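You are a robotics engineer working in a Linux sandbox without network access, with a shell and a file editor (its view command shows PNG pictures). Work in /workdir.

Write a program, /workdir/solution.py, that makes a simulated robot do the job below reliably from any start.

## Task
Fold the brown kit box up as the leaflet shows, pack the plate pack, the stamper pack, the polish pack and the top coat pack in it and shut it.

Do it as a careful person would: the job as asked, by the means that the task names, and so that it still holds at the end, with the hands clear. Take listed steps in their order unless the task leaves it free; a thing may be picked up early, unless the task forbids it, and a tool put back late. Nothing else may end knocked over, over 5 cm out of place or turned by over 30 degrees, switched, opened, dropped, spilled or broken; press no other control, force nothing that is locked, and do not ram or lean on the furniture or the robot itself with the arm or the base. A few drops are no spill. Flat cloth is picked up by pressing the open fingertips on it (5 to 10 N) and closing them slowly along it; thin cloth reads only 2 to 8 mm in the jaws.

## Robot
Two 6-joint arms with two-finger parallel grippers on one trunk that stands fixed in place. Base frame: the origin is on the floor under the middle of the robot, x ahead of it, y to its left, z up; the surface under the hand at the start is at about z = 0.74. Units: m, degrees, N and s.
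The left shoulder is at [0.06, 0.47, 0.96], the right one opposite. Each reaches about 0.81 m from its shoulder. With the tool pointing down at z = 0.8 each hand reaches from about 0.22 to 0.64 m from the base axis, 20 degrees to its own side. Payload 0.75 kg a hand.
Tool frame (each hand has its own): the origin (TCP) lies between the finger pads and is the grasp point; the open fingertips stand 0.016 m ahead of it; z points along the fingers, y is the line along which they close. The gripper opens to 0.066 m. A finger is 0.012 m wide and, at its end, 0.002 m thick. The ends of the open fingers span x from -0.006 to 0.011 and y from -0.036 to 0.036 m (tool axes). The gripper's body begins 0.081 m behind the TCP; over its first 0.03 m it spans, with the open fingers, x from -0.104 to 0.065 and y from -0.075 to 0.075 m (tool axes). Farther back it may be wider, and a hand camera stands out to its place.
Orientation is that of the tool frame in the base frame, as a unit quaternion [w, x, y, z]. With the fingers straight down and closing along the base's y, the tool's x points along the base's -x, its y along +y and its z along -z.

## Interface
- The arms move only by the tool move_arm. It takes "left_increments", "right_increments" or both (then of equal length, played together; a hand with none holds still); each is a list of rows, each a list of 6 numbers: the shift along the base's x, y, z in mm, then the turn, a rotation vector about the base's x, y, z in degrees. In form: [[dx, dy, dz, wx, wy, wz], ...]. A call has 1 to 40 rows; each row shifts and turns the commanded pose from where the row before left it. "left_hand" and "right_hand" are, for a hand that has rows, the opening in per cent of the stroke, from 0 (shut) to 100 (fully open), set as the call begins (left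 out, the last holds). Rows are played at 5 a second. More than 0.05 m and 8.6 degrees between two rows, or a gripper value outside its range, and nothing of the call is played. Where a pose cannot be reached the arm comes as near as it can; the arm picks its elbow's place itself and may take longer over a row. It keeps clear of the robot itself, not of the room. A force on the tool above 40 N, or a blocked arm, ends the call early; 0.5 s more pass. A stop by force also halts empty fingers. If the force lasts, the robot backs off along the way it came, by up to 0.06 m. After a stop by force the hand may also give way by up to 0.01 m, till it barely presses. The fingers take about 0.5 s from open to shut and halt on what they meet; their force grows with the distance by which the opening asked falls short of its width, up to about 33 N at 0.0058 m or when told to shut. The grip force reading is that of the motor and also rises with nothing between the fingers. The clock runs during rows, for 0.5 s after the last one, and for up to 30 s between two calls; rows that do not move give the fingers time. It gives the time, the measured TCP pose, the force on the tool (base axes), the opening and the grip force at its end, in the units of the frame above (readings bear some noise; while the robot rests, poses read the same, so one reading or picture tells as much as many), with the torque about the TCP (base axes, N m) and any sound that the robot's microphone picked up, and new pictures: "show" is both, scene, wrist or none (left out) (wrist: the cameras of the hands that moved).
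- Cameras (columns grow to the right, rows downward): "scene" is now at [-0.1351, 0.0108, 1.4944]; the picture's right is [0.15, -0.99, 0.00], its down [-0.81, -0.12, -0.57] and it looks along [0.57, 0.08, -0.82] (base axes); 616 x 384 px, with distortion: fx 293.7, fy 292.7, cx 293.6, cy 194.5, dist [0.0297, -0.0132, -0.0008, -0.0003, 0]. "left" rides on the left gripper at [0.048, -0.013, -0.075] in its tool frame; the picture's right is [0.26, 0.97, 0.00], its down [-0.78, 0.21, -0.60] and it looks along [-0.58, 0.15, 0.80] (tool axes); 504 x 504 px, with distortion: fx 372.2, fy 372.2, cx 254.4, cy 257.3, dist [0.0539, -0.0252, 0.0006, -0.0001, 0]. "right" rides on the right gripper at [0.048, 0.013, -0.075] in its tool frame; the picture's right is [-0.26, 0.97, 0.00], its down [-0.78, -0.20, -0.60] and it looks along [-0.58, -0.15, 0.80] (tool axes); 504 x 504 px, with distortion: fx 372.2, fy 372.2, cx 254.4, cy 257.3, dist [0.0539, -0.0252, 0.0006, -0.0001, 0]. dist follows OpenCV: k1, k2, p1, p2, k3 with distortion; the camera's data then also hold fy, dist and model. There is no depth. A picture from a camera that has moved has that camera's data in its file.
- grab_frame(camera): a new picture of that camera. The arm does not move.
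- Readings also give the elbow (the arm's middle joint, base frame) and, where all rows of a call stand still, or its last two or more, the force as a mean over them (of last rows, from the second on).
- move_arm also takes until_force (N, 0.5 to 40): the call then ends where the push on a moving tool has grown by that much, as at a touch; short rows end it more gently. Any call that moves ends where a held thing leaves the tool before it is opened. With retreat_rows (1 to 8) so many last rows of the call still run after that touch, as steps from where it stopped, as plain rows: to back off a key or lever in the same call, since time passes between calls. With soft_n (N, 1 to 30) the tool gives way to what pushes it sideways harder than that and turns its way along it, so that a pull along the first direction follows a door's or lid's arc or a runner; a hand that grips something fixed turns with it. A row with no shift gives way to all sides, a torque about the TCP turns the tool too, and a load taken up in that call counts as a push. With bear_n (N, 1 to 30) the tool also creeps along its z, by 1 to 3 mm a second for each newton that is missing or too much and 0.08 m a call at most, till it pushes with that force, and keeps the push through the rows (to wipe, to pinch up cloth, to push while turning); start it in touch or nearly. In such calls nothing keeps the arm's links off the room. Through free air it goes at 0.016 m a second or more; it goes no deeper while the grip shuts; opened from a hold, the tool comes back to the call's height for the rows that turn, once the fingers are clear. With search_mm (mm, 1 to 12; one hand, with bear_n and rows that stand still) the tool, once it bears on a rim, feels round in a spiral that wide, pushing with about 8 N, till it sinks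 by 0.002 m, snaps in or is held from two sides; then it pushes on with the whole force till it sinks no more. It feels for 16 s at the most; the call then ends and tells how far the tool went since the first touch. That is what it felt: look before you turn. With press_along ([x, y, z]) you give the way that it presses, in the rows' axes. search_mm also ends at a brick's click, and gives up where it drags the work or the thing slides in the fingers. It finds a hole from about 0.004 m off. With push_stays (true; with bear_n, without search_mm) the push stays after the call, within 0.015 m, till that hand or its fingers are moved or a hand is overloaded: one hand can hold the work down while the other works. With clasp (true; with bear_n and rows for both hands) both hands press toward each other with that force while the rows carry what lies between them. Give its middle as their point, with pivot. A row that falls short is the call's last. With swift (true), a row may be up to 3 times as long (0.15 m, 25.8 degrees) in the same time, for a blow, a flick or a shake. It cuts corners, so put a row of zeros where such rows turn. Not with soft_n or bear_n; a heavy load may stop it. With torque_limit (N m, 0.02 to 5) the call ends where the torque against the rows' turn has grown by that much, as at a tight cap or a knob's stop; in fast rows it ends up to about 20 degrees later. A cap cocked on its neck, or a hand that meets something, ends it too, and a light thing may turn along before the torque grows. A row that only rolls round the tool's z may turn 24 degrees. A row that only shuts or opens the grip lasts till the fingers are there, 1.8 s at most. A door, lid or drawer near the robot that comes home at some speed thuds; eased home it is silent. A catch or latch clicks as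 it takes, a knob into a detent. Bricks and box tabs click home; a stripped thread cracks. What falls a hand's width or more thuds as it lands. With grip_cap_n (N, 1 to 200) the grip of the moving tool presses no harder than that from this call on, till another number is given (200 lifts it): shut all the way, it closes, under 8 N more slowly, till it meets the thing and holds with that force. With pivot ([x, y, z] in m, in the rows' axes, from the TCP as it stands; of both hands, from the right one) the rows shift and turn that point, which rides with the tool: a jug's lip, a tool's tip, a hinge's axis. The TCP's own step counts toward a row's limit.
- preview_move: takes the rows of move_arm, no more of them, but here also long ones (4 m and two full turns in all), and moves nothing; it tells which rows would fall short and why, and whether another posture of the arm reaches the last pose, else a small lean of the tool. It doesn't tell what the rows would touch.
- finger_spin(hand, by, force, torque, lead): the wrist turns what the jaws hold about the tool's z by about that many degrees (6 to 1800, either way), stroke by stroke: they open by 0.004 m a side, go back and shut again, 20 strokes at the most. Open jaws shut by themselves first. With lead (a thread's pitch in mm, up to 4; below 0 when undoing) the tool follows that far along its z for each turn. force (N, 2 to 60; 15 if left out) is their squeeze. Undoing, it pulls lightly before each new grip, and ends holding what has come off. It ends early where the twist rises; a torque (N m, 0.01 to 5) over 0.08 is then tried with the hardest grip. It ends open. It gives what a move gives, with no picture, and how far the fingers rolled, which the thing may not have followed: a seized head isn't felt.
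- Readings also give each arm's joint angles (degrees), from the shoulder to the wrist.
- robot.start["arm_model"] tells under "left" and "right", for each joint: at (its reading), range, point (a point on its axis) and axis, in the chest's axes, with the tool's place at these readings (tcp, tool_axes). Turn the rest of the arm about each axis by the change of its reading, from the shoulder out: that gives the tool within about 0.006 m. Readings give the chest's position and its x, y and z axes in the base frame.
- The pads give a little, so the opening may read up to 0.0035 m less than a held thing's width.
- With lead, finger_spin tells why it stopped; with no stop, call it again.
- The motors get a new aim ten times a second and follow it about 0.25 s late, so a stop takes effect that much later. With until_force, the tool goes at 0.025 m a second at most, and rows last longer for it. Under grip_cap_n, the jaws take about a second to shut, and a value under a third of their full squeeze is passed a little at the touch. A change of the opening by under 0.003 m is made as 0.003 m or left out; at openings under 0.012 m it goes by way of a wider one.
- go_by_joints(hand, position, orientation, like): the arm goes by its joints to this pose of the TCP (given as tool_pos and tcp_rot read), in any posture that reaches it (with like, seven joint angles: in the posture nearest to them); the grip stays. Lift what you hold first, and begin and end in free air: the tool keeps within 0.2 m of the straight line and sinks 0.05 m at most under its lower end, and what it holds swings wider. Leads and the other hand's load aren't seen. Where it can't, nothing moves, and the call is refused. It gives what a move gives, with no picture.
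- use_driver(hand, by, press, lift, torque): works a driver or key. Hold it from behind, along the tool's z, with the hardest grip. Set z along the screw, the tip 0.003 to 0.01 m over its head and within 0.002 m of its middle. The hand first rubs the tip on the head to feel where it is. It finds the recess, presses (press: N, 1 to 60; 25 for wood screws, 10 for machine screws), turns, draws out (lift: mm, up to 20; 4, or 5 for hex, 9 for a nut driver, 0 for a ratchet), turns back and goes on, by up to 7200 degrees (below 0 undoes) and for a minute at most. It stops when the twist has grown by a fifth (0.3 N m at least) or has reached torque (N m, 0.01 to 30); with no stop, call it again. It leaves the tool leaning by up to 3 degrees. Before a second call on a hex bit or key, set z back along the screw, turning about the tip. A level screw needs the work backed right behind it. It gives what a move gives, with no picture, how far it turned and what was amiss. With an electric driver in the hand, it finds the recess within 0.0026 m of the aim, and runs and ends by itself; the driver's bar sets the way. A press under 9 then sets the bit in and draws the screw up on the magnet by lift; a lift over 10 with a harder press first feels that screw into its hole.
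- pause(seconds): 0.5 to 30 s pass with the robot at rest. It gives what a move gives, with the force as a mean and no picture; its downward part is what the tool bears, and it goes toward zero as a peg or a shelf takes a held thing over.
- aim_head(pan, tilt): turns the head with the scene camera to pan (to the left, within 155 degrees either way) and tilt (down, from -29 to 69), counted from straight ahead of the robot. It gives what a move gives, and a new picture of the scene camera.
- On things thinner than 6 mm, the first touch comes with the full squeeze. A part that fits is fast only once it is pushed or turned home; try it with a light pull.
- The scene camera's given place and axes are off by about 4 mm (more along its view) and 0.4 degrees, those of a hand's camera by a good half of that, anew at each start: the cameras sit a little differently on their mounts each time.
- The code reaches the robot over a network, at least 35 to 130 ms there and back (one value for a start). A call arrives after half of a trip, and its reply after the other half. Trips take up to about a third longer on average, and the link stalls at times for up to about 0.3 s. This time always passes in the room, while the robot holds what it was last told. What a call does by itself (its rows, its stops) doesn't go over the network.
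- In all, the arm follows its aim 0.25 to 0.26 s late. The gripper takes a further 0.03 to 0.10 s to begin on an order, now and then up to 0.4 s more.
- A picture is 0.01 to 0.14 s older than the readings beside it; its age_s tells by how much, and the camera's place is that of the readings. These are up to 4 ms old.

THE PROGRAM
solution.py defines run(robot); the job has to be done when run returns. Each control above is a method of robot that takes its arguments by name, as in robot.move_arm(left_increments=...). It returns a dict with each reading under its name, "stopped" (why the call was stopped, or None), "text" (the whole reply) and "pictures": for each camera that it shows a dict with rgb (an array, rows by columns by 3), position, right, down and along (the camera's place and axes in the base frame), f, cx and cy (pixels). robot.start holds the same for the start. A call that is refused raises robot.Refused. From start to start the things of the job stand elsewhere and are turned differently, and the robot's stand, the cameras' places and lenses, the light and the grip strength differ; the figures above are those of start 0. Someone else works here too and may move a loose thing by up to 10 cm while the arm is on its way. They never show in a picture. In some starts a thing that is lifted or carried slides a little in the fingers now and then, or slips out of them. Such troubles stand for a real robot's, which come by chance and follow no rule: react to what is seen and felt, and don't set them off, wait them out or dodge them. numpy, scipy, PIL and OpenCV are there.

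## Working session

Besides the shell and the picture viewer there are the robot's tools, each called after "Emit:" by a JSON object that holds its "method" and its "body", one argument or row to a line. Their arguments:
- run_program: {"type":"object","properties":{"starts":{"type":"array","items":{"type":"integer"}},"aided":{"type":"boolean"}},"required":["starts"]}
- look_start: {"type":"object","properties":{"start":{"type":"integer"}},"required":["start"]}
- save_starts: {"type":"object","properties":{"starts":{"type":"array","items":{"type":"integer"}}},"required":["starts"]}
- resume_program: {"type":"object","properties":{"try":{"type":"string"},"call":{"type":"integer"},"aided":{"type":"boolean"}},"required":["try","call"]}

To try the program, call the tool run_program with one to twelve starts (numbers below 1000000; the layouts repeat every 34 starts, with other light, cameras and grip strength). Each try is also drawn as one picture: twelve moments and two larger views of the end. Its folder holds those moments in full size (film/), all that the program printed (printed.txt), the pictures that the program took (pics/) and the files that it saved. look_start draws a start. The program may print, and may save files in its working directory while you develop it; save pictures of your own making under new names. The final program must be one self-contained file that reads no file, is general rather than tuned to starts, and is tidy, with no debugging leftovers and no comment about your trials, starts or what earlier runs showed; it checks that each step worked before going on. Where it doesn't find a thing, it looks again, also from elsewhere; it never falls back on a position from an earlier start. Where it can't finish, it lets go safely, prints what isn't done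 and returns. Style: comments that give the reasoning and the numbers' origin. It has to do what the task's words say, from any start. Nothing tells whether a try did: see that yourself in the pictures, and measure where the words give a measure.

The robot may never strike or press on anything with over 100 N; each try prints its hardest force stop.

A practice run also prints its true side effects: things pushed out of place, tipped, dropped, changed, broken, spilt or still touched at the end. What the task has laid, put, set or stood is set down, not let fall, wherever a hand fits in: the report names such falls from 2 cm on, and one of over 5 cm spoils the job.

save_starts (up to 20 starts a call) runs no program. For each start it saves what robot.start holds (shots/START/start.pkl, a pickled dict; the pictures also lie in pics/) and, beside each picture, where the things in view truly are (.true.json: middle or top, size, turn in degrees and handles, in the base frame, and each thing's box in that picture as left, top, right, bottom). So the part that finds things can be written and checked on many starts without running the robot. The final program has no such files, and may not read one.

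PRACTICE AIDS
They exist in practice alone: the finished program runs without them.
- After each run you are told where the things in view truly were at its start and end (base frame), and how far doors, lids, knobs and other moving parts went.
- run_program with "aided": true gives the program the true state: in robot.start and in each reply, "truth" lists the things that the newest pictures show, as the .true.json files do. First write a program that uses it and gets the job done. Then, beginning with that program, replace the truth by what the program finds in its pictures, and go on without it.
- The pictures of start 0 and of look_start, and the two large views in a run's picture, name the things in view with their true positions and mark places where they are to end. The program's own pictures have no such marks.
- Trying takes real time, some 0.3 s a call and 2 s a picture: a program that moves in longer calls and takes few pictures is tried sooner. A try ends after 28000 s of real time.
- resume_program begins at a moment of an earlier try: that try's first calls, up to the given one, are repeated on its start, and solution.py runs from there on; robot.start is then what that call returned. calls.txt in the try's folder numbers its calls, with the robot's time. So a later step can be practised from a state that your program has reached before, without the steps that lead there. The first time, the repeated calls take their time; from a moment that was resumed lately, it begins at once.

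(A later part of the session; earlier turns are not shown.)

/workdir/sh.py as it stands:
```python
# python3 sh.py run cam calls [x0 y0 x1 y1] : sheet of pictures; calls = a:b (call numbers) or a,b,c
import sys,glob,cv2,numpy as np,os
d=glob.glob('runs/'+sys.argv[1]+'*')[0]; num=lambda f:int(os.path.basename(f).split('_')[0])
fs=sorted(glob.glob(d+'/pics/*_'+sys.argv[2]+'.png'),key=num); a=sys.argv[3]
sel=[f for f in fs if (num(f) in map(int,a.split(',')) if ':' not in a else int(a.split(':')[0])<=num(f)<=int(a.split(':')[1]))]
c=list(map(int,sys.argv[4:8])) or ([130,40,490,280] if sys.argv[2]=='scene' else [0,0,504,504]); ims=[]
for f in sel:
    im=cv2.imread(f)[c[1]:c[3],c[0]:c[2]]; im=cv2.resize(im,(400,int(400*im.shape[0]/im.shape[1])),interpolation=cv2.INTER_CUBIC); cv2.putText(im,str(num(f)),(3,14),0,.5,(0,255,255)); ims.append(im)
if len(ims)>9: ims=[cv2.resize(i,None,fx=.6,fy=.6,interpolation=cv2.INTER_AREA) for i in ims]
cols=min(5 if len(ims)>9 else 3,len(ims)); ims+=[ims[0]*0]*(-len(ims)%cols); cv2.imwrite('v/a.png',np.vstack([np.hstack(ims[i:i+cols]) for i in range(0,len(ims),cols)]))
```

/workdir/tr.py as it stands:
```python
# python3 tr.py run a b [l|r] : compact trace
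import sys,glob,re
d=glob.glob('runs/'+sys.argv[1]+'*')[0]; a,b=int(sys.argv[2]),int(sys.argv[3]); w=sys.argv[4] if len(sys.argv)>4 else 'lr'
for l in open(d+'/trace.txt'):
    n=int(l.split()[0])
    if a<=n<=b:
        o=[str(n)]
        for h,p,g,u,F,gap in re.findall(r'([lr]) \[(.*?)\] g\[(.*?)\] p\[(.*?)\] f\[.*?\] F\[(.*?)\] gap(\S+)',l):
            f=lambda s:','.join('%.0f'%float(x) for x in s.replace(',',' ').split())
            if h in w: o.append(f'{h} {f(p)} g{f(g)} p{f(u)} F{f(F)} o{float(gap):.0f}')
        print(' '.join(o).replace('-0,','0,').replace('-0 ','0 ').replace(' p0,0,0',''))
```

```bash
cd /workdir && sed -n '/SAVE pack_all/,$p' runs/079_start176/out.txt | cut -c1-150; echo; head -30 runs/079_start175/out.txt | cut -c1-150; grep plate runs/079_start175/packs.txt | head -14;  echo; sed -n '1,/SAVE clear/p' runs/079_start179/out.txt | cut -c1-150 | head -20; grep plate runs/079_start179/packs.txt | head -12
```

```text
1413 1795s SAVE pack_all  | 365 11 1 / 357 9 1
1414 shapes [41. 38. 29. 11. 15. 21.] lid=2/-2 | 364 10 1 / 357 9 1
1452 measured lid front=90/90 lid=-0/-2? | 366 10 1 / 357 9 1
1460 creased lid=-0/48 flap=70/64
1470 measured lid lid=14/17 flap=70/68 | 365 10 1 / 356 8 1
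1473 measured back back=70/71 lid=38/37
1477 corner [  8.  106.2  28.9] back=70/91 lid=38/57 flap=70 fbe=90/112 nbe=90/112 | 365 10 1 / 358 10 1
1487 at -46 113 [2.3 3.8] front=90 lid=38/67 flap=70/63 fbe=90/98 nbe=90/98 | 365 10 1 / 359 15 2
1490 at -42 100 [4.4 3.5] back=70/86 lid=38/76 flap=70/123? fbe=90 nbe=90 | 365 10 1 / 358 11 2
1492 at -45 79 [3.1 2.9] lid=38/81
1494 at -48 66 [ 7.9 12.1] lid=38/83 | 365 10 1 / 361 10 1
STUCK the flap does not go in
1495 stuck 
1506 shapes [ 5.  4.  4. 31. 28. 22.] back=86/82? lid=50/55? flap=70/73? | 368 10 1 / 360 12 1
1507 shapes [-1. -2. -1. 31. 28. 22.]  | 368 10 -0 / 360 12 1
1512 corner [ 2.5 97.6 22.6] back=86/87 lid=50/74 | 369 10 0 / 360 12 1
1520 at -46 113 [ 0.  -1.3] back=86/89 lid=50/73
1523 at -42 100 [1.2 0.4] back=86/87 lid=50/77 flap=70/123 | 369 10 0 / 361 13 0
1525 at -45 79 [ 1.4 -2.1] lid=50/84 flap=70/121 | 369 10 0 / 361 13 1
1527 at -48 66 [2.3 0.7] lid=50/87 flap=70/114
1530 at -45 53 [-1.6 -1.6] back=86/89 lid=50/92 flap=70/89
1537 shapes [ -8. -10.  -9.  15.  17.  25.] back=89/88 lid=90/92 | 368 14 0 / 361 13 1
1539 1993s SAVE shut  | 370 12 -0 / 361 13 1

25 36s SAVE find_blank  | 421 56 -37 / 418 61 -37
80 blocked 
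102 blocked 
127 blocked 
149 blocked 
172 blocked 
195 blocked 
219 blocked 
244 blocked 
266 blocked 
289 blocked 
312 blocked 
STUCK the plate pack could not be set aside
316 stuck 
343 blocked  | 422 55 -37 / 418 61 -37
366 blocked 
387 blocked 
    415 stopped in row 9 (right hand): the held thing left the tool; the commanded pose is now the measured one
    carry: the arm fell short (stopped in row 9 (right hand): the held thing left the tool; 417
    gap plate 10.8
510 blocked 
533 blocked 
556 blocked 
579 blocked 
601 blocked 
625 blocked 
STUCK the plate pack could not be set aside
629 stuck 
655 blocked  | 422 54 -37 / 418 61 -37
678 blocked 
67 plate far 0.22 mis 0.3 [ 311. -389.] | lift 2 [1. 1.] mis 0.3 [ 310. -389.] | [ 309. -388.  749.] t 0
72 plate far 0.15 mis 0.6 [ 310. -390.] | lift 2 [1. 1.] mis 0.5 [ 310. -390.] | [ 309. -388.  749.] t 0
91 plate far 0.21 mis 0.3 [ 310. -389.] | lift 1 [1. 1.] mis 0.2 [ 310. -389.] | [ 309. -388.  749.] t 0
95 plate far 0.15 mis 0.6 [ 310. -390.] | lift 2 [1. 1.] mis 0.6 [ 310. -390.] | [ 309. -388.  749.] t 0
114 plate far 0.22 mis 0.3 [ 310. -389.] | lift 1 [1. 0.] mis 0.3 [ 310. -389.] | [ 309. -388.  749.] t 0
119 plate far 0.15 mis 0.6 [ 310. -390.] | lift 2 [0. 1.] mis 0.5 [ 310. -390.] | [ 309. -388.  749.] t 0
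138 plate far 0.22 mis 0.3 [ 310. -389.] | lift 1 [1. 0.] mis 0.3 [ 310. -389.] | [ 309. -388.  749.] t 0
142 plate far 0.15 mis 0.8 [ 310. -390.] | lift 2 [1. 1.] mis 0.8 [ 310. -390.] | [ 309. -388.  749.] t 0
161 plate far 0.21 mis 0.4 [ 310. -389.] | lift 1 [1. 1.] mis 0.3 [ 310. -389.] | [ 309. -388.  749.] t 0
165 plate far 0.15 mis 0.9 [ 310. -390.] | lift 2 [1. 1.] mis 0.9 [ 310. -390.] | [ 309. -388.  749.] t 0
183 plate far 0.21 mis 0.3 [ 311. -389.] | lift 1 [1. 0.] mis 0.2 [ 310. -389.] | [ 309. -388.  749.] t 0
188 plate far 0.15 mis 1.0 [ 311. -390.] | lift 2 [0. 1.] mis 1.0 [ 311. -390.] | [ 309. -388.  749.] t 0
206 plate far 0.21 mis 0.3 [ 310. -389.] | lift 1 [1. 0.] mis 0.3 [ 310. -389.] | [ 309. -388.  749.] t 0
211 plate far 0.15 mis 1.1 [ 311. -390.] | lift 1 [0. 1.] mis 1.0 [ 311. -390.] | [ 309. -388.  749.] t 0

25 37s SAVE find_blank  | 493 46 3 / 486 43 3
148 blocked 
170 blocked 
193 blocked 
216 blocked 
239 blocked 
260 blocked 
284 blocked 
306 blocked 
STUCK the plate pack could not be set aside
345 stuck 
359 378s SAVE clear_table  | 494 46 3 / 486 43 3
137 plate far 0.22 mis 0.3 [ 372. -509.] | lift 2 [ 1. -0.] mis 0.2 [ 372. -509.] | [ 361. -506.  749.] t 0
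141 plate far 0.15 mis 1.0 [ 371. -509.] | lift 2 [-0. -1.] mis 1.0 [ 371. -509.] | [ 361. -506.  749.] t 0
159 plate far 0.22 mis 0.3 [ 372. -509.] | lift 2 [ 1. -0.] mis 0.2 [ 371. -509.] | [ 361. -506.  749.] t 0
163 plate far 0.15 mis 0.9 [ 371. -509.] | lift 3 [1. 1.] mis 0.8 [ 371. -508.] | [ 361. -506.  749.] t 0
181 plate far 0.22 mis 0.3 [ 372. -509.] | lift 2 [1. 0.] mis 0.2 [ 372. -509.] | [ 361. -506.  749.] t 0
185 plate far 0.15 mis 1.0 [ 371. -509.] | lift 3 [-1. -1.] mis 0.9 [ 371. -509.] | [ 361. -506.  749.] t 0
204 plate far 0.22 mis 0.3 [ 372. -510.] | lift 2 [ 1. -0.] mis 0.2 [ 371. -509.] | [ 361. -506.  749.] t 0
209 plate far 0.15 mis 0.7 [ 371. -508.] | lift 3 [1. 1.] mis 0.5 [ 371. -508.] | [ 361. -506.  749.] t 0
227 plate far 0.22 mis 0.3 [ 372. -509.] | lift 2 [1. 0.] mis 0.2 [ 371. -509.] | [ 361. -506.  749.] t 0
231 plate far 0.15 mis 0.9 [ 371. -509.] | lift 3 [-1. -1.] mis 0.8 [ 371. -508.] | [ 361. -506.  749.] t 0
249 plate far 0.22 mis 0.3 [ 372. -509.] | lift 3 [-1.  0.] mis 0.3 [ 371. -509.] | [ 361. -506.  749.] t 0
252 plate far 0.15 mis 1.9 [ 372. -510.] | lift 0 [-0.  2.] mis 1.9 [ 372. -510.] | [ 361. -506.  749.] t 0
```

```bash
cd /workdir && python3 tr.py 079_start175 64 81 r; python3 tr.py 079_start179 138 149 r; grep -c blocked runs/07[6-9]*/out.txt | tr '\n' ' ' | sed 's/runs.//g; s/.out.txt//g'; python3 sh.py 079_start175 right 60:130
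```

```text
64 r 273,-454,850 g0,-2,0 F1,-1,3 o66
65 r 272,-455,848 g1,-1,2 F3,2,1 o66
66 r 272,-456,850 g1,0,0 F-1,1,4 o66
68 r 303,-412,808 g-5,1,-3 F-6,-2,2 o66
69 r 302,-410,806 g-4,0,-1 F-4,-3,2 o66
70 r 296,-411,803 g2,0,2 F2,1,3 o66
71 r 297,-412,805 g2,1,0 F1,0,4 o66
73 r 311,-392,764 g-1,2,2 F-6,-3,4 o66
74 r 310,-390,766 g0,0,0 F2,-1,4 o66
75 r 309,-391,764 g1,1,0 F2,-1,4 o66
76 r 307,-390,758 g3,0,2 F2,-1,4 o66
77 r 305,-391,754 g5,1,2 F1,-1,3 o66
78 r 305,-391,751 g5,1,1 F0,-1,3 o66
79 r 304,-391,748 g6,1,0 F-2,-2,7 o66
80 r 305,-392,747 g5,1,-3 F-8,-2,27 o65
81 r 304,-391,754 g6,1,2 F2,0,-7 o66
138 r 352,-500,806 g-3,1,-1 F-6,1,3 o66
139 r 352,-500,805 g-3,0,0 F-7,2,1 o66
140 r 348,-499,804 g1,-1,1 F2,2,2 o66
142 r 372,-508,766 g-1,-1,0 F-6,2,3 o66
143 r 373,-510,764 g-2,0,0 F-3,1,3 o66
144 r 375,-510,762 g-4,1,-2 F0,2,4 o66
145 r 372,-509,756 g0,0,0 F-4,1,3 o66
146 r 372,-509,752 g-1,0,0 F-4,1,3 o66
147 r 371,-510,748 g0,1,0 F-6,2,4 o66
148 r 372,-510,747 g0,1,-3 F-5,0,16 o66
149 r 374,-510,757 g-3,2,-1 F4,0,-6 o66
076_start69:0 076_start71:0 076_start72:0 076_start73:0 076_start74:0 076_start77:0 076_start78:0 076_start80:0 076_start93:0 076_start96:0 077_start112:0 077_start115:0 077_start117:0 077_start119:0 077_start120:0 077_start121:0 077_start123:0 077_start124:0 077_start125:0 077_start128:0 077_start132:0 077_start134:0 078_start136:1 078_start139:0 078_start146:0 078_start151:1 078_start155:2 078_start156:0 078_start157:1 078_start161:0 078_start165:0 078_start168:0 079_start170:0 079_start171:0 079_start172:0 079_start173:0 079_start174:0 079_start175:44 079_start176:0 079_start177:0 079_start178:0 079_start179:8 079_start180:0 079_start181:1 
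```

View /workdir/v/a.png

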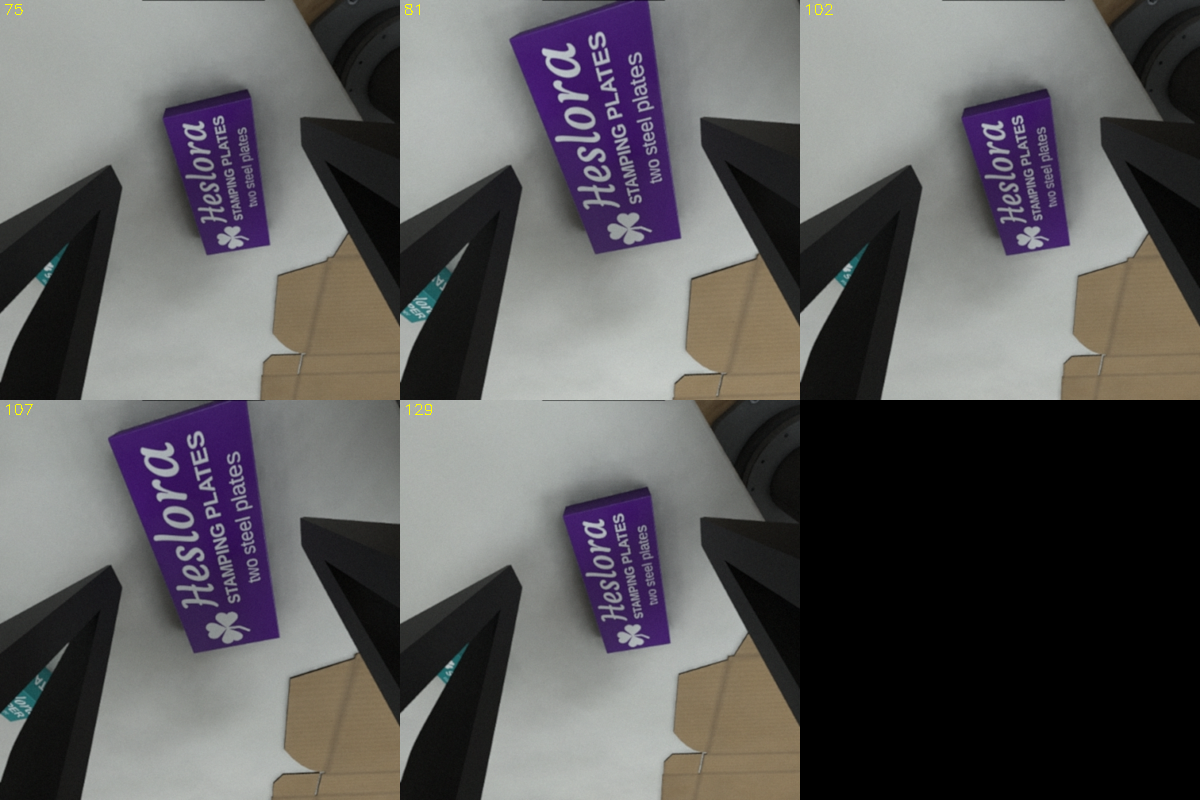

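```bash
cd /workdir && python3 tr.py 079_start179 872 888 l; python3 tr.py 079_start180 797 807 l;  python3 tr.py 079_start180 943 949 l; cat runs/079*/level.txt | awk '{n=NF-4; c[n]++} END{for(k in c) print k,c[k]}' | sort -n | tr '\n' ';'; echo; sed -n '/SAVE back_ears/,/SAVE near_wing/p' runs/079_start180/out.txt | cut -c1-110; awk '$1>700 && $1<1000' runs/079_start180/level.txt
```

```text
872 l 358,-84,869 g-1,0,1 F-9,16,-1 o66
873 l 357,-81,814 g0,-3,1 F1,-2,4 o66
874 l 357,-83,814 g0,-1,1 F0,-2,4 o66
876 l 356,-82,753 g0,-2,2 F-2,2,4 o66
877 l 357,-83,753 g0,-2,2 F-8,14,4 o66
878 l 358,-86,758 g-2,2,-3 F-2,2,4 o66
880 l 361,-87,744 g-4,2,-4 F-6,10,3 o66
881 l 361,-86,743 g-4,2,-5 F-5,8,5 o66
882 l 361,-87,742 g-4,2,-6 F-6,8,5 o66
883 l 361,-87,742 g-4,3,-8 F-7,12,8 o66
884 l 360,-87,742 g-4,3,-2 F6,-10,-2 o66
885 l 360,-84,742 g-4,0,-2 p0,0,-12 F5,-12,7 o66
886 l 360,-82,743 g-3,-2,-3 p0,0,-24 F5,-13,18 o66
887 l 359,-82,743 g-2,-3,-3 p0,0,-34 F2,-8,28 o65
888 l 359,-81,744 g-3,-3,-4 p0,0,-36 F-5,7,2 o66
797 l 366,-82,743 g0,-5,-1 p0,0,-28 F4,-13,27 o66
798 l 366,-82,743 g0,-5,-1 p0,0,-28 F4,-12,26 o66
799 l 366,-82,743 g0,-5,-1 p0,0,-28 F4,-12,26 o66
800 l 366,-82,743 g0,-5,-1 p0,0,-28 F4,-11,26 o66
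801 l 366,-82,743 g0,-5,-1 p0,0,-28 F4,-10,26 o66
802 l 366,-82,743 g0,-5,-1 p0,0,-28 F4,-11,27 o66
803 l 366,-82,743 g0,-5,-1 p0,0,-28 F3,-10,26 o66
804 l 366,-82,743 g0,-5,-1 p0,0,-28 F2,-10,28 o66
806 l 366,-82,743 g1,-5,-1 p0,-2,-28 F0,-1,26 o66
807 l 368,-83,744 g-1,-4,-2 p0,-2,-28 F4,-7,0 o66
943 l 376,-67,742 g-8,-14,0 p0,0,-30 F-2,3,34 o66
945 l 376,-67,742 g-8,-14,0 p0,-2,-30 F-8,14,35 o66
946 l 376,-67,742 g-9,-14,0 p0,-2,-30 F-9,13,35 o66
947 l 376,-67,742 g-9,-14,0 p0,-2,-30 F-8,13,36 o66
948 l 376,-67,742 g-9,-14,0 p0,-2,-30 F-7,14,36 o66
949 l 377,-67,744 g-9,-14,-2 p0,-2,-30 F-4,6,3 o66
1 147;2 101;3 68;4 59;5 39;6 44;
636 837s SAVE back_ears  | 409 23 2 / 392 18 3
720 pried  | 372 101 1 / 361 98 1
    gap 0.0
756 pried  | 372 102 1 / 361 98 1
    gap 0.0
790 pried 
    gap 0.0
    807 stopped in row 2 (left hand): the force on the tool passed its limit at 40 N (the readings are from af
STUCK the arm fell short (stopped in row 2 (left hand): the force on the tool passed its limit at 40 N (the re
810 stuck  | 372 102 1 / 361 97 1
892 pried  | 374 109 1 / 362 106 1
    gap 0.0
929 pried flap=0/48 | 374 110 1 / 362 106 1
    gap 0.0
    949 stopped in row 2 (left hand): the force on the tool passed its limit at 40 N (the readings are from af
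STUCK the arm fell short (stopped in row 2 (left hand): the force on the tool passed its limit at 40 N (the re
952 stuck flap=0/20 | 378 119 2 / 368 115 2
1045 pried flap=0/66 | 376 106 1 / 362 103 1
1053 pinched flap=0/54
1073 measured back back=89/86 lid=0/11 flap=28/-24 | 377 106 1 / 363 103 1
1076 down back=0/86? lid=0 flap=28/52
1103 1371s SAVE back_wall back=0 flap=28/20 | 430 171 0 / 414 165 0
1139 measured near wing nw=6/2 | 435 168 0 / 417 164 0
1177 measured near wing nw=76/95 | 437 167 -0 / 419 163 -1
1194 measured near wing nw=77/100 | 438 167 -0 / 418 163 0
1213 measured near wing  | 437 167 -0 / 418 163 0
1229 measured near wing  | 437 167 -0 / 418 162 0
1245 measured near wing  | 436 167 -0 / 418 162 0
STUCK the near wing would not come up
1246 stuck 
1304 measured near wing nw=80/104 | 431 169 0 / 417 161 0
1309 1671s SAVE near_wing nw=94/104? | 431 169 0 / 418 158 0
702 left -28 28 0.36 -0.54 0.28
736 left -28 27 0.29
772 left -28 27 0.31
837 left -28 26 0.99 1.08 -0.11
867 left -30 27 1.04 0.81 1.12 1.14 0.62 -0.11
873 left -30 30 -0.2
908 left -30 30 -0.24
945 left -30 35 -0.33
980 left -14 14 0.28 -0.35 0.06
993 left -32 25 1.15 1.07 0.13
```

```bash
cd /workdir && sed -n '/SAVE far_side/,/SAVE near_side/p' runs/079_start172/out.txt | cut -c1-110; awk '$1>330 && $1<800' runs/079_start172/pry.txt | cut -c1-150 | head -24; sed -n '/SAVE far_side/,/SAVE near_side/p' runs/079_start177/out.txt | cut -c1-110
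```

```text
323 411s SAVE far_side fs=82/89? ns=0/-10? | 384 97 -1 / 375 91 -1
395 measured near side ns=1/-0 | 483 101 -2 / 468 97 -2
434 measured near side  | 483 101 -2 / 469 98 -2
472 measured near side ns=5/-0 | 484 102 -1 / 469 98 -1
510 measured near side ns=9/-0 | 484 102 -1 / 469 99 -1
550 measured near side ns=5/-0 | 484 103 -1 / 469 99 -1
600 measured near side fs=82/86 ns=13/0 | 488 102 2 / 476 99 2
STUCK the near side would not come up
601 stuck 
    bear 636 left 23 -24 [-1.1 -5.7 29. ]
676 measured near side ns=106/88 nfe=0/-12 nbe=0/-12 | 488 105 2 / 476 102 1
681 899s SAVE near_side ns=82/88? | 488 105 2 / 475 104 2
375 pry -0.7,2.0 -0.6,3.0 -0.6,3.0 -0.6,3.1 -0.6,3.2 -0.6,3.3 -0.6,3.3 -0.6,3.4 -0.5,3.2 -0.5,3.4 -0.5,3.5 -0.7,4.6
384 pry -1.0,2.2 -0.9,2.1 -0.9,2.2 -1.0,2.3 -0.6,2.6
385 pry 35.3,43.4
416 pry -1.2,2.2 -1.0,2.2 -1.1,2.2 -1.2,2.2 -1.6,2.4 -1.4,2.2 -1.0,2.3 -1.5,1.9 -1.0,2.1 -0.8,2.5 -0.8,2.8 -0.8,2.9 -0.5,3.0 -0.7,4.4
423 pry -0.4,2.0 -0.4,2.0 -0.5,4.8
424 pry 34.1,47.4
453 pry -1.7,2.2 -1.6,2.1 -1.4,2.2 -1.4,2.1 -1.4,2.2 -1.3,2.4 -1.3,2.6 -1.0,2.7 -1.0,3.5 -0.9,3.6 -1.0,4.2
461 pry -1.1,2.0 -1.1,1.9 -0.7,2.2 -0.7,2.6
462 pry 39.2,46.7
492 pry -1.3,2.1 -1.1,2.1 -1.2,2.2 -1.1,2.2 -1.0,2.3 -1.0,2.4 -0.9,2.6 -0.9,3.6 -0.9,3.9 -0.9,4.1 -0.8,4.5
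499 pry -1.0,2.2 -0.9,2.2 -0.8,3.1
500 pry 30.6,46.5
529 pry -1.0,2.1 -0.8,2.1 -0.9,2.4 -0.8,2.5 -0.9,2.8 -0.9,3.1 -0.8,3.2 -0.6,3.2 -0.6,3.4 -0.6,4.5
539 pry -0.8,2.3 -0.7,2.1 -0.8,2.3 -0.7,2.1 -0.6,2.2 -0.6,3.0
540 pry 39.1,44.3
580 pry -0.6,2.3 0.0,2.3 0.1,2.1 0.3,2.0 0.5,2.0 0.6,2.0 0.9,1.9 1.3,2.0 2.2,2.0 2.4,2.1 2.7,2.4 3.2,2.5 3.6,3.2 4.2,3.7 5.1,3.9 5.1,3.7 5.2,3.8 5.4,3
589 pry 6.3,2.2 6.4,2.1 6.3,9.1
590 pry 52.9,53.7
655 pry -0.4,2.2 -0.3,2.2 -0.2,2.2 -0.2,2.1 -0.1,2.3 -0.3,2.9 -0.0,3.3 -0.1,3.6 0.0,3.8 -0.1,5.0
665 pry -0.2,2.1 -0.0,2.0 0.2,2.1 0.2,2.2 0.1,2.3 0.1,2.5
666 pry 26.5,46.3
771 pry -1.6,-0.3 -1.6,-0.3 -1.5,-0.3 -1.3,-0.3 -1.4,0.0 -1.3,0.4 -1.3,1.1 -1.4,2.0
777 pry -1.2,0.8 -1.1,1.1
778 pry 25.4,40.4
233 289s SAVE far_side fs=82/89?
    bear 250 left 12 -16 [ 1.8 -3.5 18.6]
295 measured near side fs=82/80 ns=5/0 | 434 101 -3 / 428 97 -2
335 measured near side  | 433 102 -3 / 427 98 -2
377 measured near side fs=82/78 ns=0 | 436 100 -1 / 431 96 0
413 measured near side ns=80/88 nfe=0/-12 nbe=0/-12 | 437 100 -0 / 432 97 0
418 535s SAVE near_side ns=82/88? | 437 100 -0 / 431 97 0
```

```bash
cd /workdir && cat t12.py; python3 t12.py runs/079* | cut -c1-200
```

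```text
import sys,re,glob
for d in sys.argv[1:]:
    try: L=open(d+'/out.txt').read().split('\n')
    except: continue
    o={}; 
    for l in L:
        m=re.search(r'measured (far side|near side|near wing|far wing|flap)',l)
        if m: o[m.group(1)]=o.get(m.group(1),0)+1
        if ' pried' in l: k='front' if 'SAVE front_wall' not in '\n'.join(L[:L.index(l)]) else 'flap0'; o[k]=o.get(k,0)+1
    print(d[5:],' '.join(f'{k}:{v}' for k,v in o.items()))
079_start170 far side:1 near side:1 front:2 flap0:2 near wing:1 far wing:1 flap:1
079_start171 far side:1 near side:1 front:1 flap0:1 near wing:1 far wing:1 flap:1
079_start172 far side:1 near side:7 front:1 flap0:1 near wing:1 far wing:1 flap:1
079_start173 far side:1 near side:1 front:1 flap0:2 near wing:1 far wing:1 flap:1
079_start174 far side:1 near side:1 front:1 flap0:1 near wing:4 far wing:2 flap:1
079_start175 
079_start176 far side:1 near side:1 front:1 flap0:6 near wing:1 far wing:1 flap:1
079_start177 far side:1 near side:4 front:1 flap0:4 near wing:1 far wing:2 flap:1
079_start178 far side:1 near side:1 front:1 flap0:5 near wing:1 far wing:1 flap:1
079_start179 far side:1 near side:1 front:1 flap0:1 near wing:1 far wing:3 flap:1
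079_start180 far side:1 near side:1 front:1 flap0:6 near wing:7 far wing:2 flap:1
079_start181 far side:1 near side:1 front:1 flap0:2 near wing:1 far wing:2 flap:1
```

```bash
cd /workdir && python3 t12.py runs/076* runs/077* runs/078* | cut -c1-200 | sed 's/far side/fs/;s/near side/ns/;s/near wing/nw/;s/far wing/fw/;s/_start/ /' | paste - -; for s in 176 178 180; do echo == $s; a=$(grep "SAVE back_ears" runs/079_start$s/out.txt | cut -d' ' -f1);  b=$(grep "SAVE back_wall" runs/079_start$s/out.txt | cut -d' ' -f1); awk -v a=$a -v b=$b '$1>a && $1<b' runs/079_start$s/pry.txt | cut -c1-130 | head -9; done
```

```text
076 69 fs:1 ns:2 front:1 flap0:1 nw:7 fw:1 flap:1	076 71 fs:1 ns:1 front:1 flap0:2 nw:1 fw:1 flap:1
076 72 fs:1 ns:1 front:1 flap0:2 nw:1 fw:2 flap:1	076 73 fs:2 ns:1 front:1 flap0:2 nw:2 fw:2 flap:1
076 74 fs:1 ns:1 front:1 flap0:2 nw:1 fw:1 flap:1	076 77 fs:2 ns:1 front:1 flap0:3 nw:1 fw:1 flap:1
076 78 	076 80 fs:1 ns:1 front:1 flap0:3 nw:1 fw:1 flap:1
076 93 fs:1 ns:1 front:1 flap0:1 nw:1 fw:2 flap:1	076 96 fs:1 ns:1 front:1 flap0:1 nw:1 fw:1 flap:1
077 112 	077 115 fs:1 ns:1 front:1 flap0:2 nw:1 fw:1 flap:1
077 117 fs:1 ns:1 front:1 flap0:1 nw:1 fw:2 flap:1	077 119 fs:2 ns:1 front:1 flap0:1 nw:1 fw:1 flap:1
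077 120 fs:2 ns:1 front:1 flap0:1 nw:1 fw:1 flap:1	077 121 fs:1 ns:2 front:1 flap0:2 nw:1 fw:3 flap:1
077 123 fs:1 ns:3 front:1 flap0:3 nw:1 fw:1 flap:1	077 124 fs:1 ns:1 front:1 flap0:2 nw:1 fw:1 flap:1
077 125 fs:1 ns:1 front:1 flap0:3 nw:1 fw:3 flap:1	077 128 fs:1 ns:1 front:1 flap0:2 nw:1 fw:1 flap:1
077 132 fs:1 ns:1 front:1 flap0:1 nw:1 fw:1 flap:1	077 134 fs:1 ns:1 front:1 flap0:4 nw:1 fw:1 flap:1
078 136 fs:2 ns:1 front:1 flap0:1 nw:1 fw:2 flap:1	078 139 fs:1 ns:1 front:1 flap0:3 nw:1 fw:1 flap:1
078 146 fs:1 ns:1 front:1 flap0:3 nw:2 fw:1 flap:1	078 151 fs:1 ns:1 front:1 flap0:2 nw:1 fw:1 flap:1
078 155 fs:1 ns:1 front:1 flap0:1 nw:1 fw:1 flap:1	078 156 fs:1 ns:1 front:1 flap0:4 nw:1 fw:1 flap:1
078 157 fs:1 ns:1 front:1 flap0:3 nw:1 fw:3 flap:1	078 161 fs:1 ns:3 front:1 flap0:1 nw:1 fw:1 flap:1
078 165 fs:1 ns:2 front:1 flap0:1 nw:1 fw:1 flap:1	078 168 fs:1 ns:1 front:1 flap0:3 nw:1 fw:1 flap:1
== 176
739 pry 0.9,-0.5 1.1,-0.4 1.1,-0.4 1.2,-0.4 1.2,-0.2 1.0,0.2 1.1,0.3 1.2,0.4 1.4,1.1
746 pry -3.3,-0.4 0.8,-0.3 0.9,-0.3
747 pry 23.6,32.8
777 pry 1.1,0.1 1.1,0.2 1.1,0.2 1.2,0.2 0.9,0.1 0.9,0.2 1.0,0.8 1.0,1.0 1.1,2.6
784 pry 0.6,-0.3 0.8,-0.3 0.8,-0.1 1.1,0.0
785 pry 25.5,36.1
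813 pry 0.4,-0.4 0.6,-0.3 0.5,-0.5 0.7,-0.3 0.6,-0.3 0.7,-0.2 0.6,1.3 0.5,1.8
820 pry -1.0,-0.2 0.5,-0.1 0.4,-0.0 0.3,0.5
821 pry 27.1,38.6
== 178
731 pry -0.4,-0.3 -0.1,-0.3 -0.1,-0.3 0.0,-0.1 0.1,0.1 0.2,0.1 0.5,0.3 0.6,0.8 0.5,1.0 0.5,1.4 0.9,2.4
738 pry -0.4,0.1 0.5,-0.1 0.6,-0.0 0.6,0.4
739 pry 25.0,35.8
768 pry -0.5,0.4 -0.6,0.4 -0.7,0.6 -0.6,0.7 -0.6,0.8 -0.4,1.1 -0.4,1.2 -0.4,1.3 -0.3,1.4 -0.3,1.8
776 pry -1.9,-0.1 -0.3,-0.1 -0.3,-0.1 -0.5,0.2 -0.4,0.3
777 pry 26.8,35.9
807 pry -0.9,-0.2 -0.8,-0.2 -0.8,-0.1 -0.6,0.1 -0.6,0.2 -0.6,0.4 -0.6,0.4 -0.8,0.4 -0.8,0.9 -0.7,1.2 -0.4,1.8
813 pry -1.4,-0.0 -0.7,-0.1 -0.8,0.1
814 pry 25.4,34.4
== 180
713 pry -5.1,-0.5 -1.0,-0.6 -0.8,-0.4 -0.8,-0.3 -0.8,-0.2 -0.7,0.5 -0.9,1.2 -1.0,1.6
718 pry -0.9,1.5
719 pry 20.7,30.3
748 pry -1.4,-0.4 -1.1,-0.4 -1.1,-0.5 -1.1,-0.5 -1.1,-0.2 -1.1,0.2 -1.2,1.0 -1.2,1.2 -1.1,2.2
754 pry -5.9,-0.3 -1.3,0.2 -1.1,0.4
755 pry 23.5,34.5
782 pry -1.1,-0.4 -1.1,-0.4 -1.1,0.4 -1.2,0.3 -1.2,0.7 -1.3,1.2 -1.2,1.7
788 pry -1.1,0.7 -1.1,1.0
789 pry 24.1,31.8
```

```bash
cd /workdir && sed -n '/SAVE back_wall/,/SAVE far_wing/p' runs/079_start174/out.txt | cut -c1-110; sed -n '/SAVE near_wing/,/SAVE far_wing/p' runs/079_start179/out.txt | cut -c1-110; cat runs/07[7-9]*/out.txt | grep -oE "measured (near|far) wing [nf]w=[0-9]+(/[0-9]+)?" | awk '{print $4}' | sort | tr '\n' ' '; ls runs/079_start180/pics/*_left.png | xargs -n1 basename | sort -n | awk -F_ '$1>1150 && $1<1300 {printf "%s ",$1}'
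```

```text
807 1059s SAVE back_wall back=0/1? flap=28/21 | 430 181 -0 / 426 172 0
853 measured near wing nw=75/98 | 437 177 0 / 425 170 0
872 measured near wing nw=76/102 | 436 177 0 / 424 169 0
892 measured near wing  | 435 177 -0 / 424 169 0
909 measured near wing nw=80/102 | 431 179 -0 / 424 169 0
914 1219s SAVE near_wing nw=94/102?
    bear 938 left 12 -18 [ 0.1 -3.3 17.9]
980 measured far wing  | 372 137 -1 / 370 132 -3
1017 measured far wing fw=90/95 | 372 138 -1 / 371 132 -3
1019 1355s SAVE far_wing fw=94/95
1112 1388s SAVE near_wing nw=94/95? | 430 184 -0 / 420 175 0
1181 measured far wing fw=-2/0 | 369 135 -2 / 360 129 -3
1213 measured far wing fw=-1/2 | 369 135 -1 / 360 129 -3
1244 measured far wing fw=90/95 | 369 137 -2 / 361 129 -3
1246 1568s SAVE far_wing fw=94/95
fw=0/3 fw=10/7 fw=2/8 fw=4/0 fw=7/10 fw=75/95 fw=84/100 fw=84/101 fw=84/101 fw=85/100 fw=85/96 fw=85/96 fw=87/93 fw=88/97 fw=88/98 fw=88/99 fw=90/101 fw=90/101 fw=90/101 fw=90/102 fw=90/102 fw=90/102 fw=90/94 fw=90/95 fw=90/95 fw=90/95 fw=90/95 fw=90/95 fw=90/95 fw=90/95 fw=90/95 fw=90/95 fw=90/96 fw=90/96 fw=90/97 fw=90/97 fw=90/99 fw=95/98 nw=6/2 nw=75/98 nw=76/102 nw=76/95 nw=77/100 nw=80/102 nw=80/104 nw=80/93 nw=80/95 nw=80/95 nw=80/95 nw=80/96 nw=80/96 nw=80/97 nw=80/97 nw=80/97 nw=85/100 nw=85/94 nw=85/94 nw=85/95 nw=85/95 nw=85/95 nw=85/96 nw=85/96 nw=85/96 nw=85/96 nw=85/96 nw=85/97 nw=85/97 nw=85/98 nw=85/98 nw=85/98 nw=85/98 nw=85/98 nw=85/99 nw=9/1 nw=93/95 nw=93/97 1170 1171 1175 1209 1210 1213 1226 1227 1232 1246 1247 1251 1262 1263 1267 1278 1279 1281 
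```

```bash
cd /workdir && wc -l src/*.py && cat b.sh
```

```text
    92 src/1kin.py
   209 src/2mot.py
    79 src/3box.py
   356 src/4see.py
   421 src/5hand.py
   329 src/6fold.py
   281 src/7pack.py
    67 src/8truth.py
    15 src/9a.py
     6 src/9b.py
    21 src/9c.py
    38 src/9d.py
    16 src/9e.py
    15 src/9f.py
    29 src/9g.py
    14 src/9g0.py
    43 src/e1.py
    46 src/e2.py
    52 src/e3.py
    53 src/e4.py
    21 src/e5.py
    32 src/kin0.py
    85 src/mot0.py
   234 src/old5hand.py
   170 src/old6fold.py
   264 src/old6fold2.py
    45 src/old7pack.py
    82 src/old8truth.py
    67 src/vis0.py
  3182 total
# sh b.sh main.py [state.pkl]
cat src/1kin.py src/2mot.py src/3box.py src/4see.py src/5hand.py src/6fold.py src/7pack.py src/8truth.py $1 > solution.py
if [ -n "$2" ]; then python3 -c "
import pickle,base64,zlib,sys
b=open('$2','rb').read(); print('BLOB=',base64.b64encode(zlib.compress(b)),file=open('solution.py','a')); print('resume at call',pickle.loads(b)['calls'])"; fi
python3 -m py_compile solution.py
```

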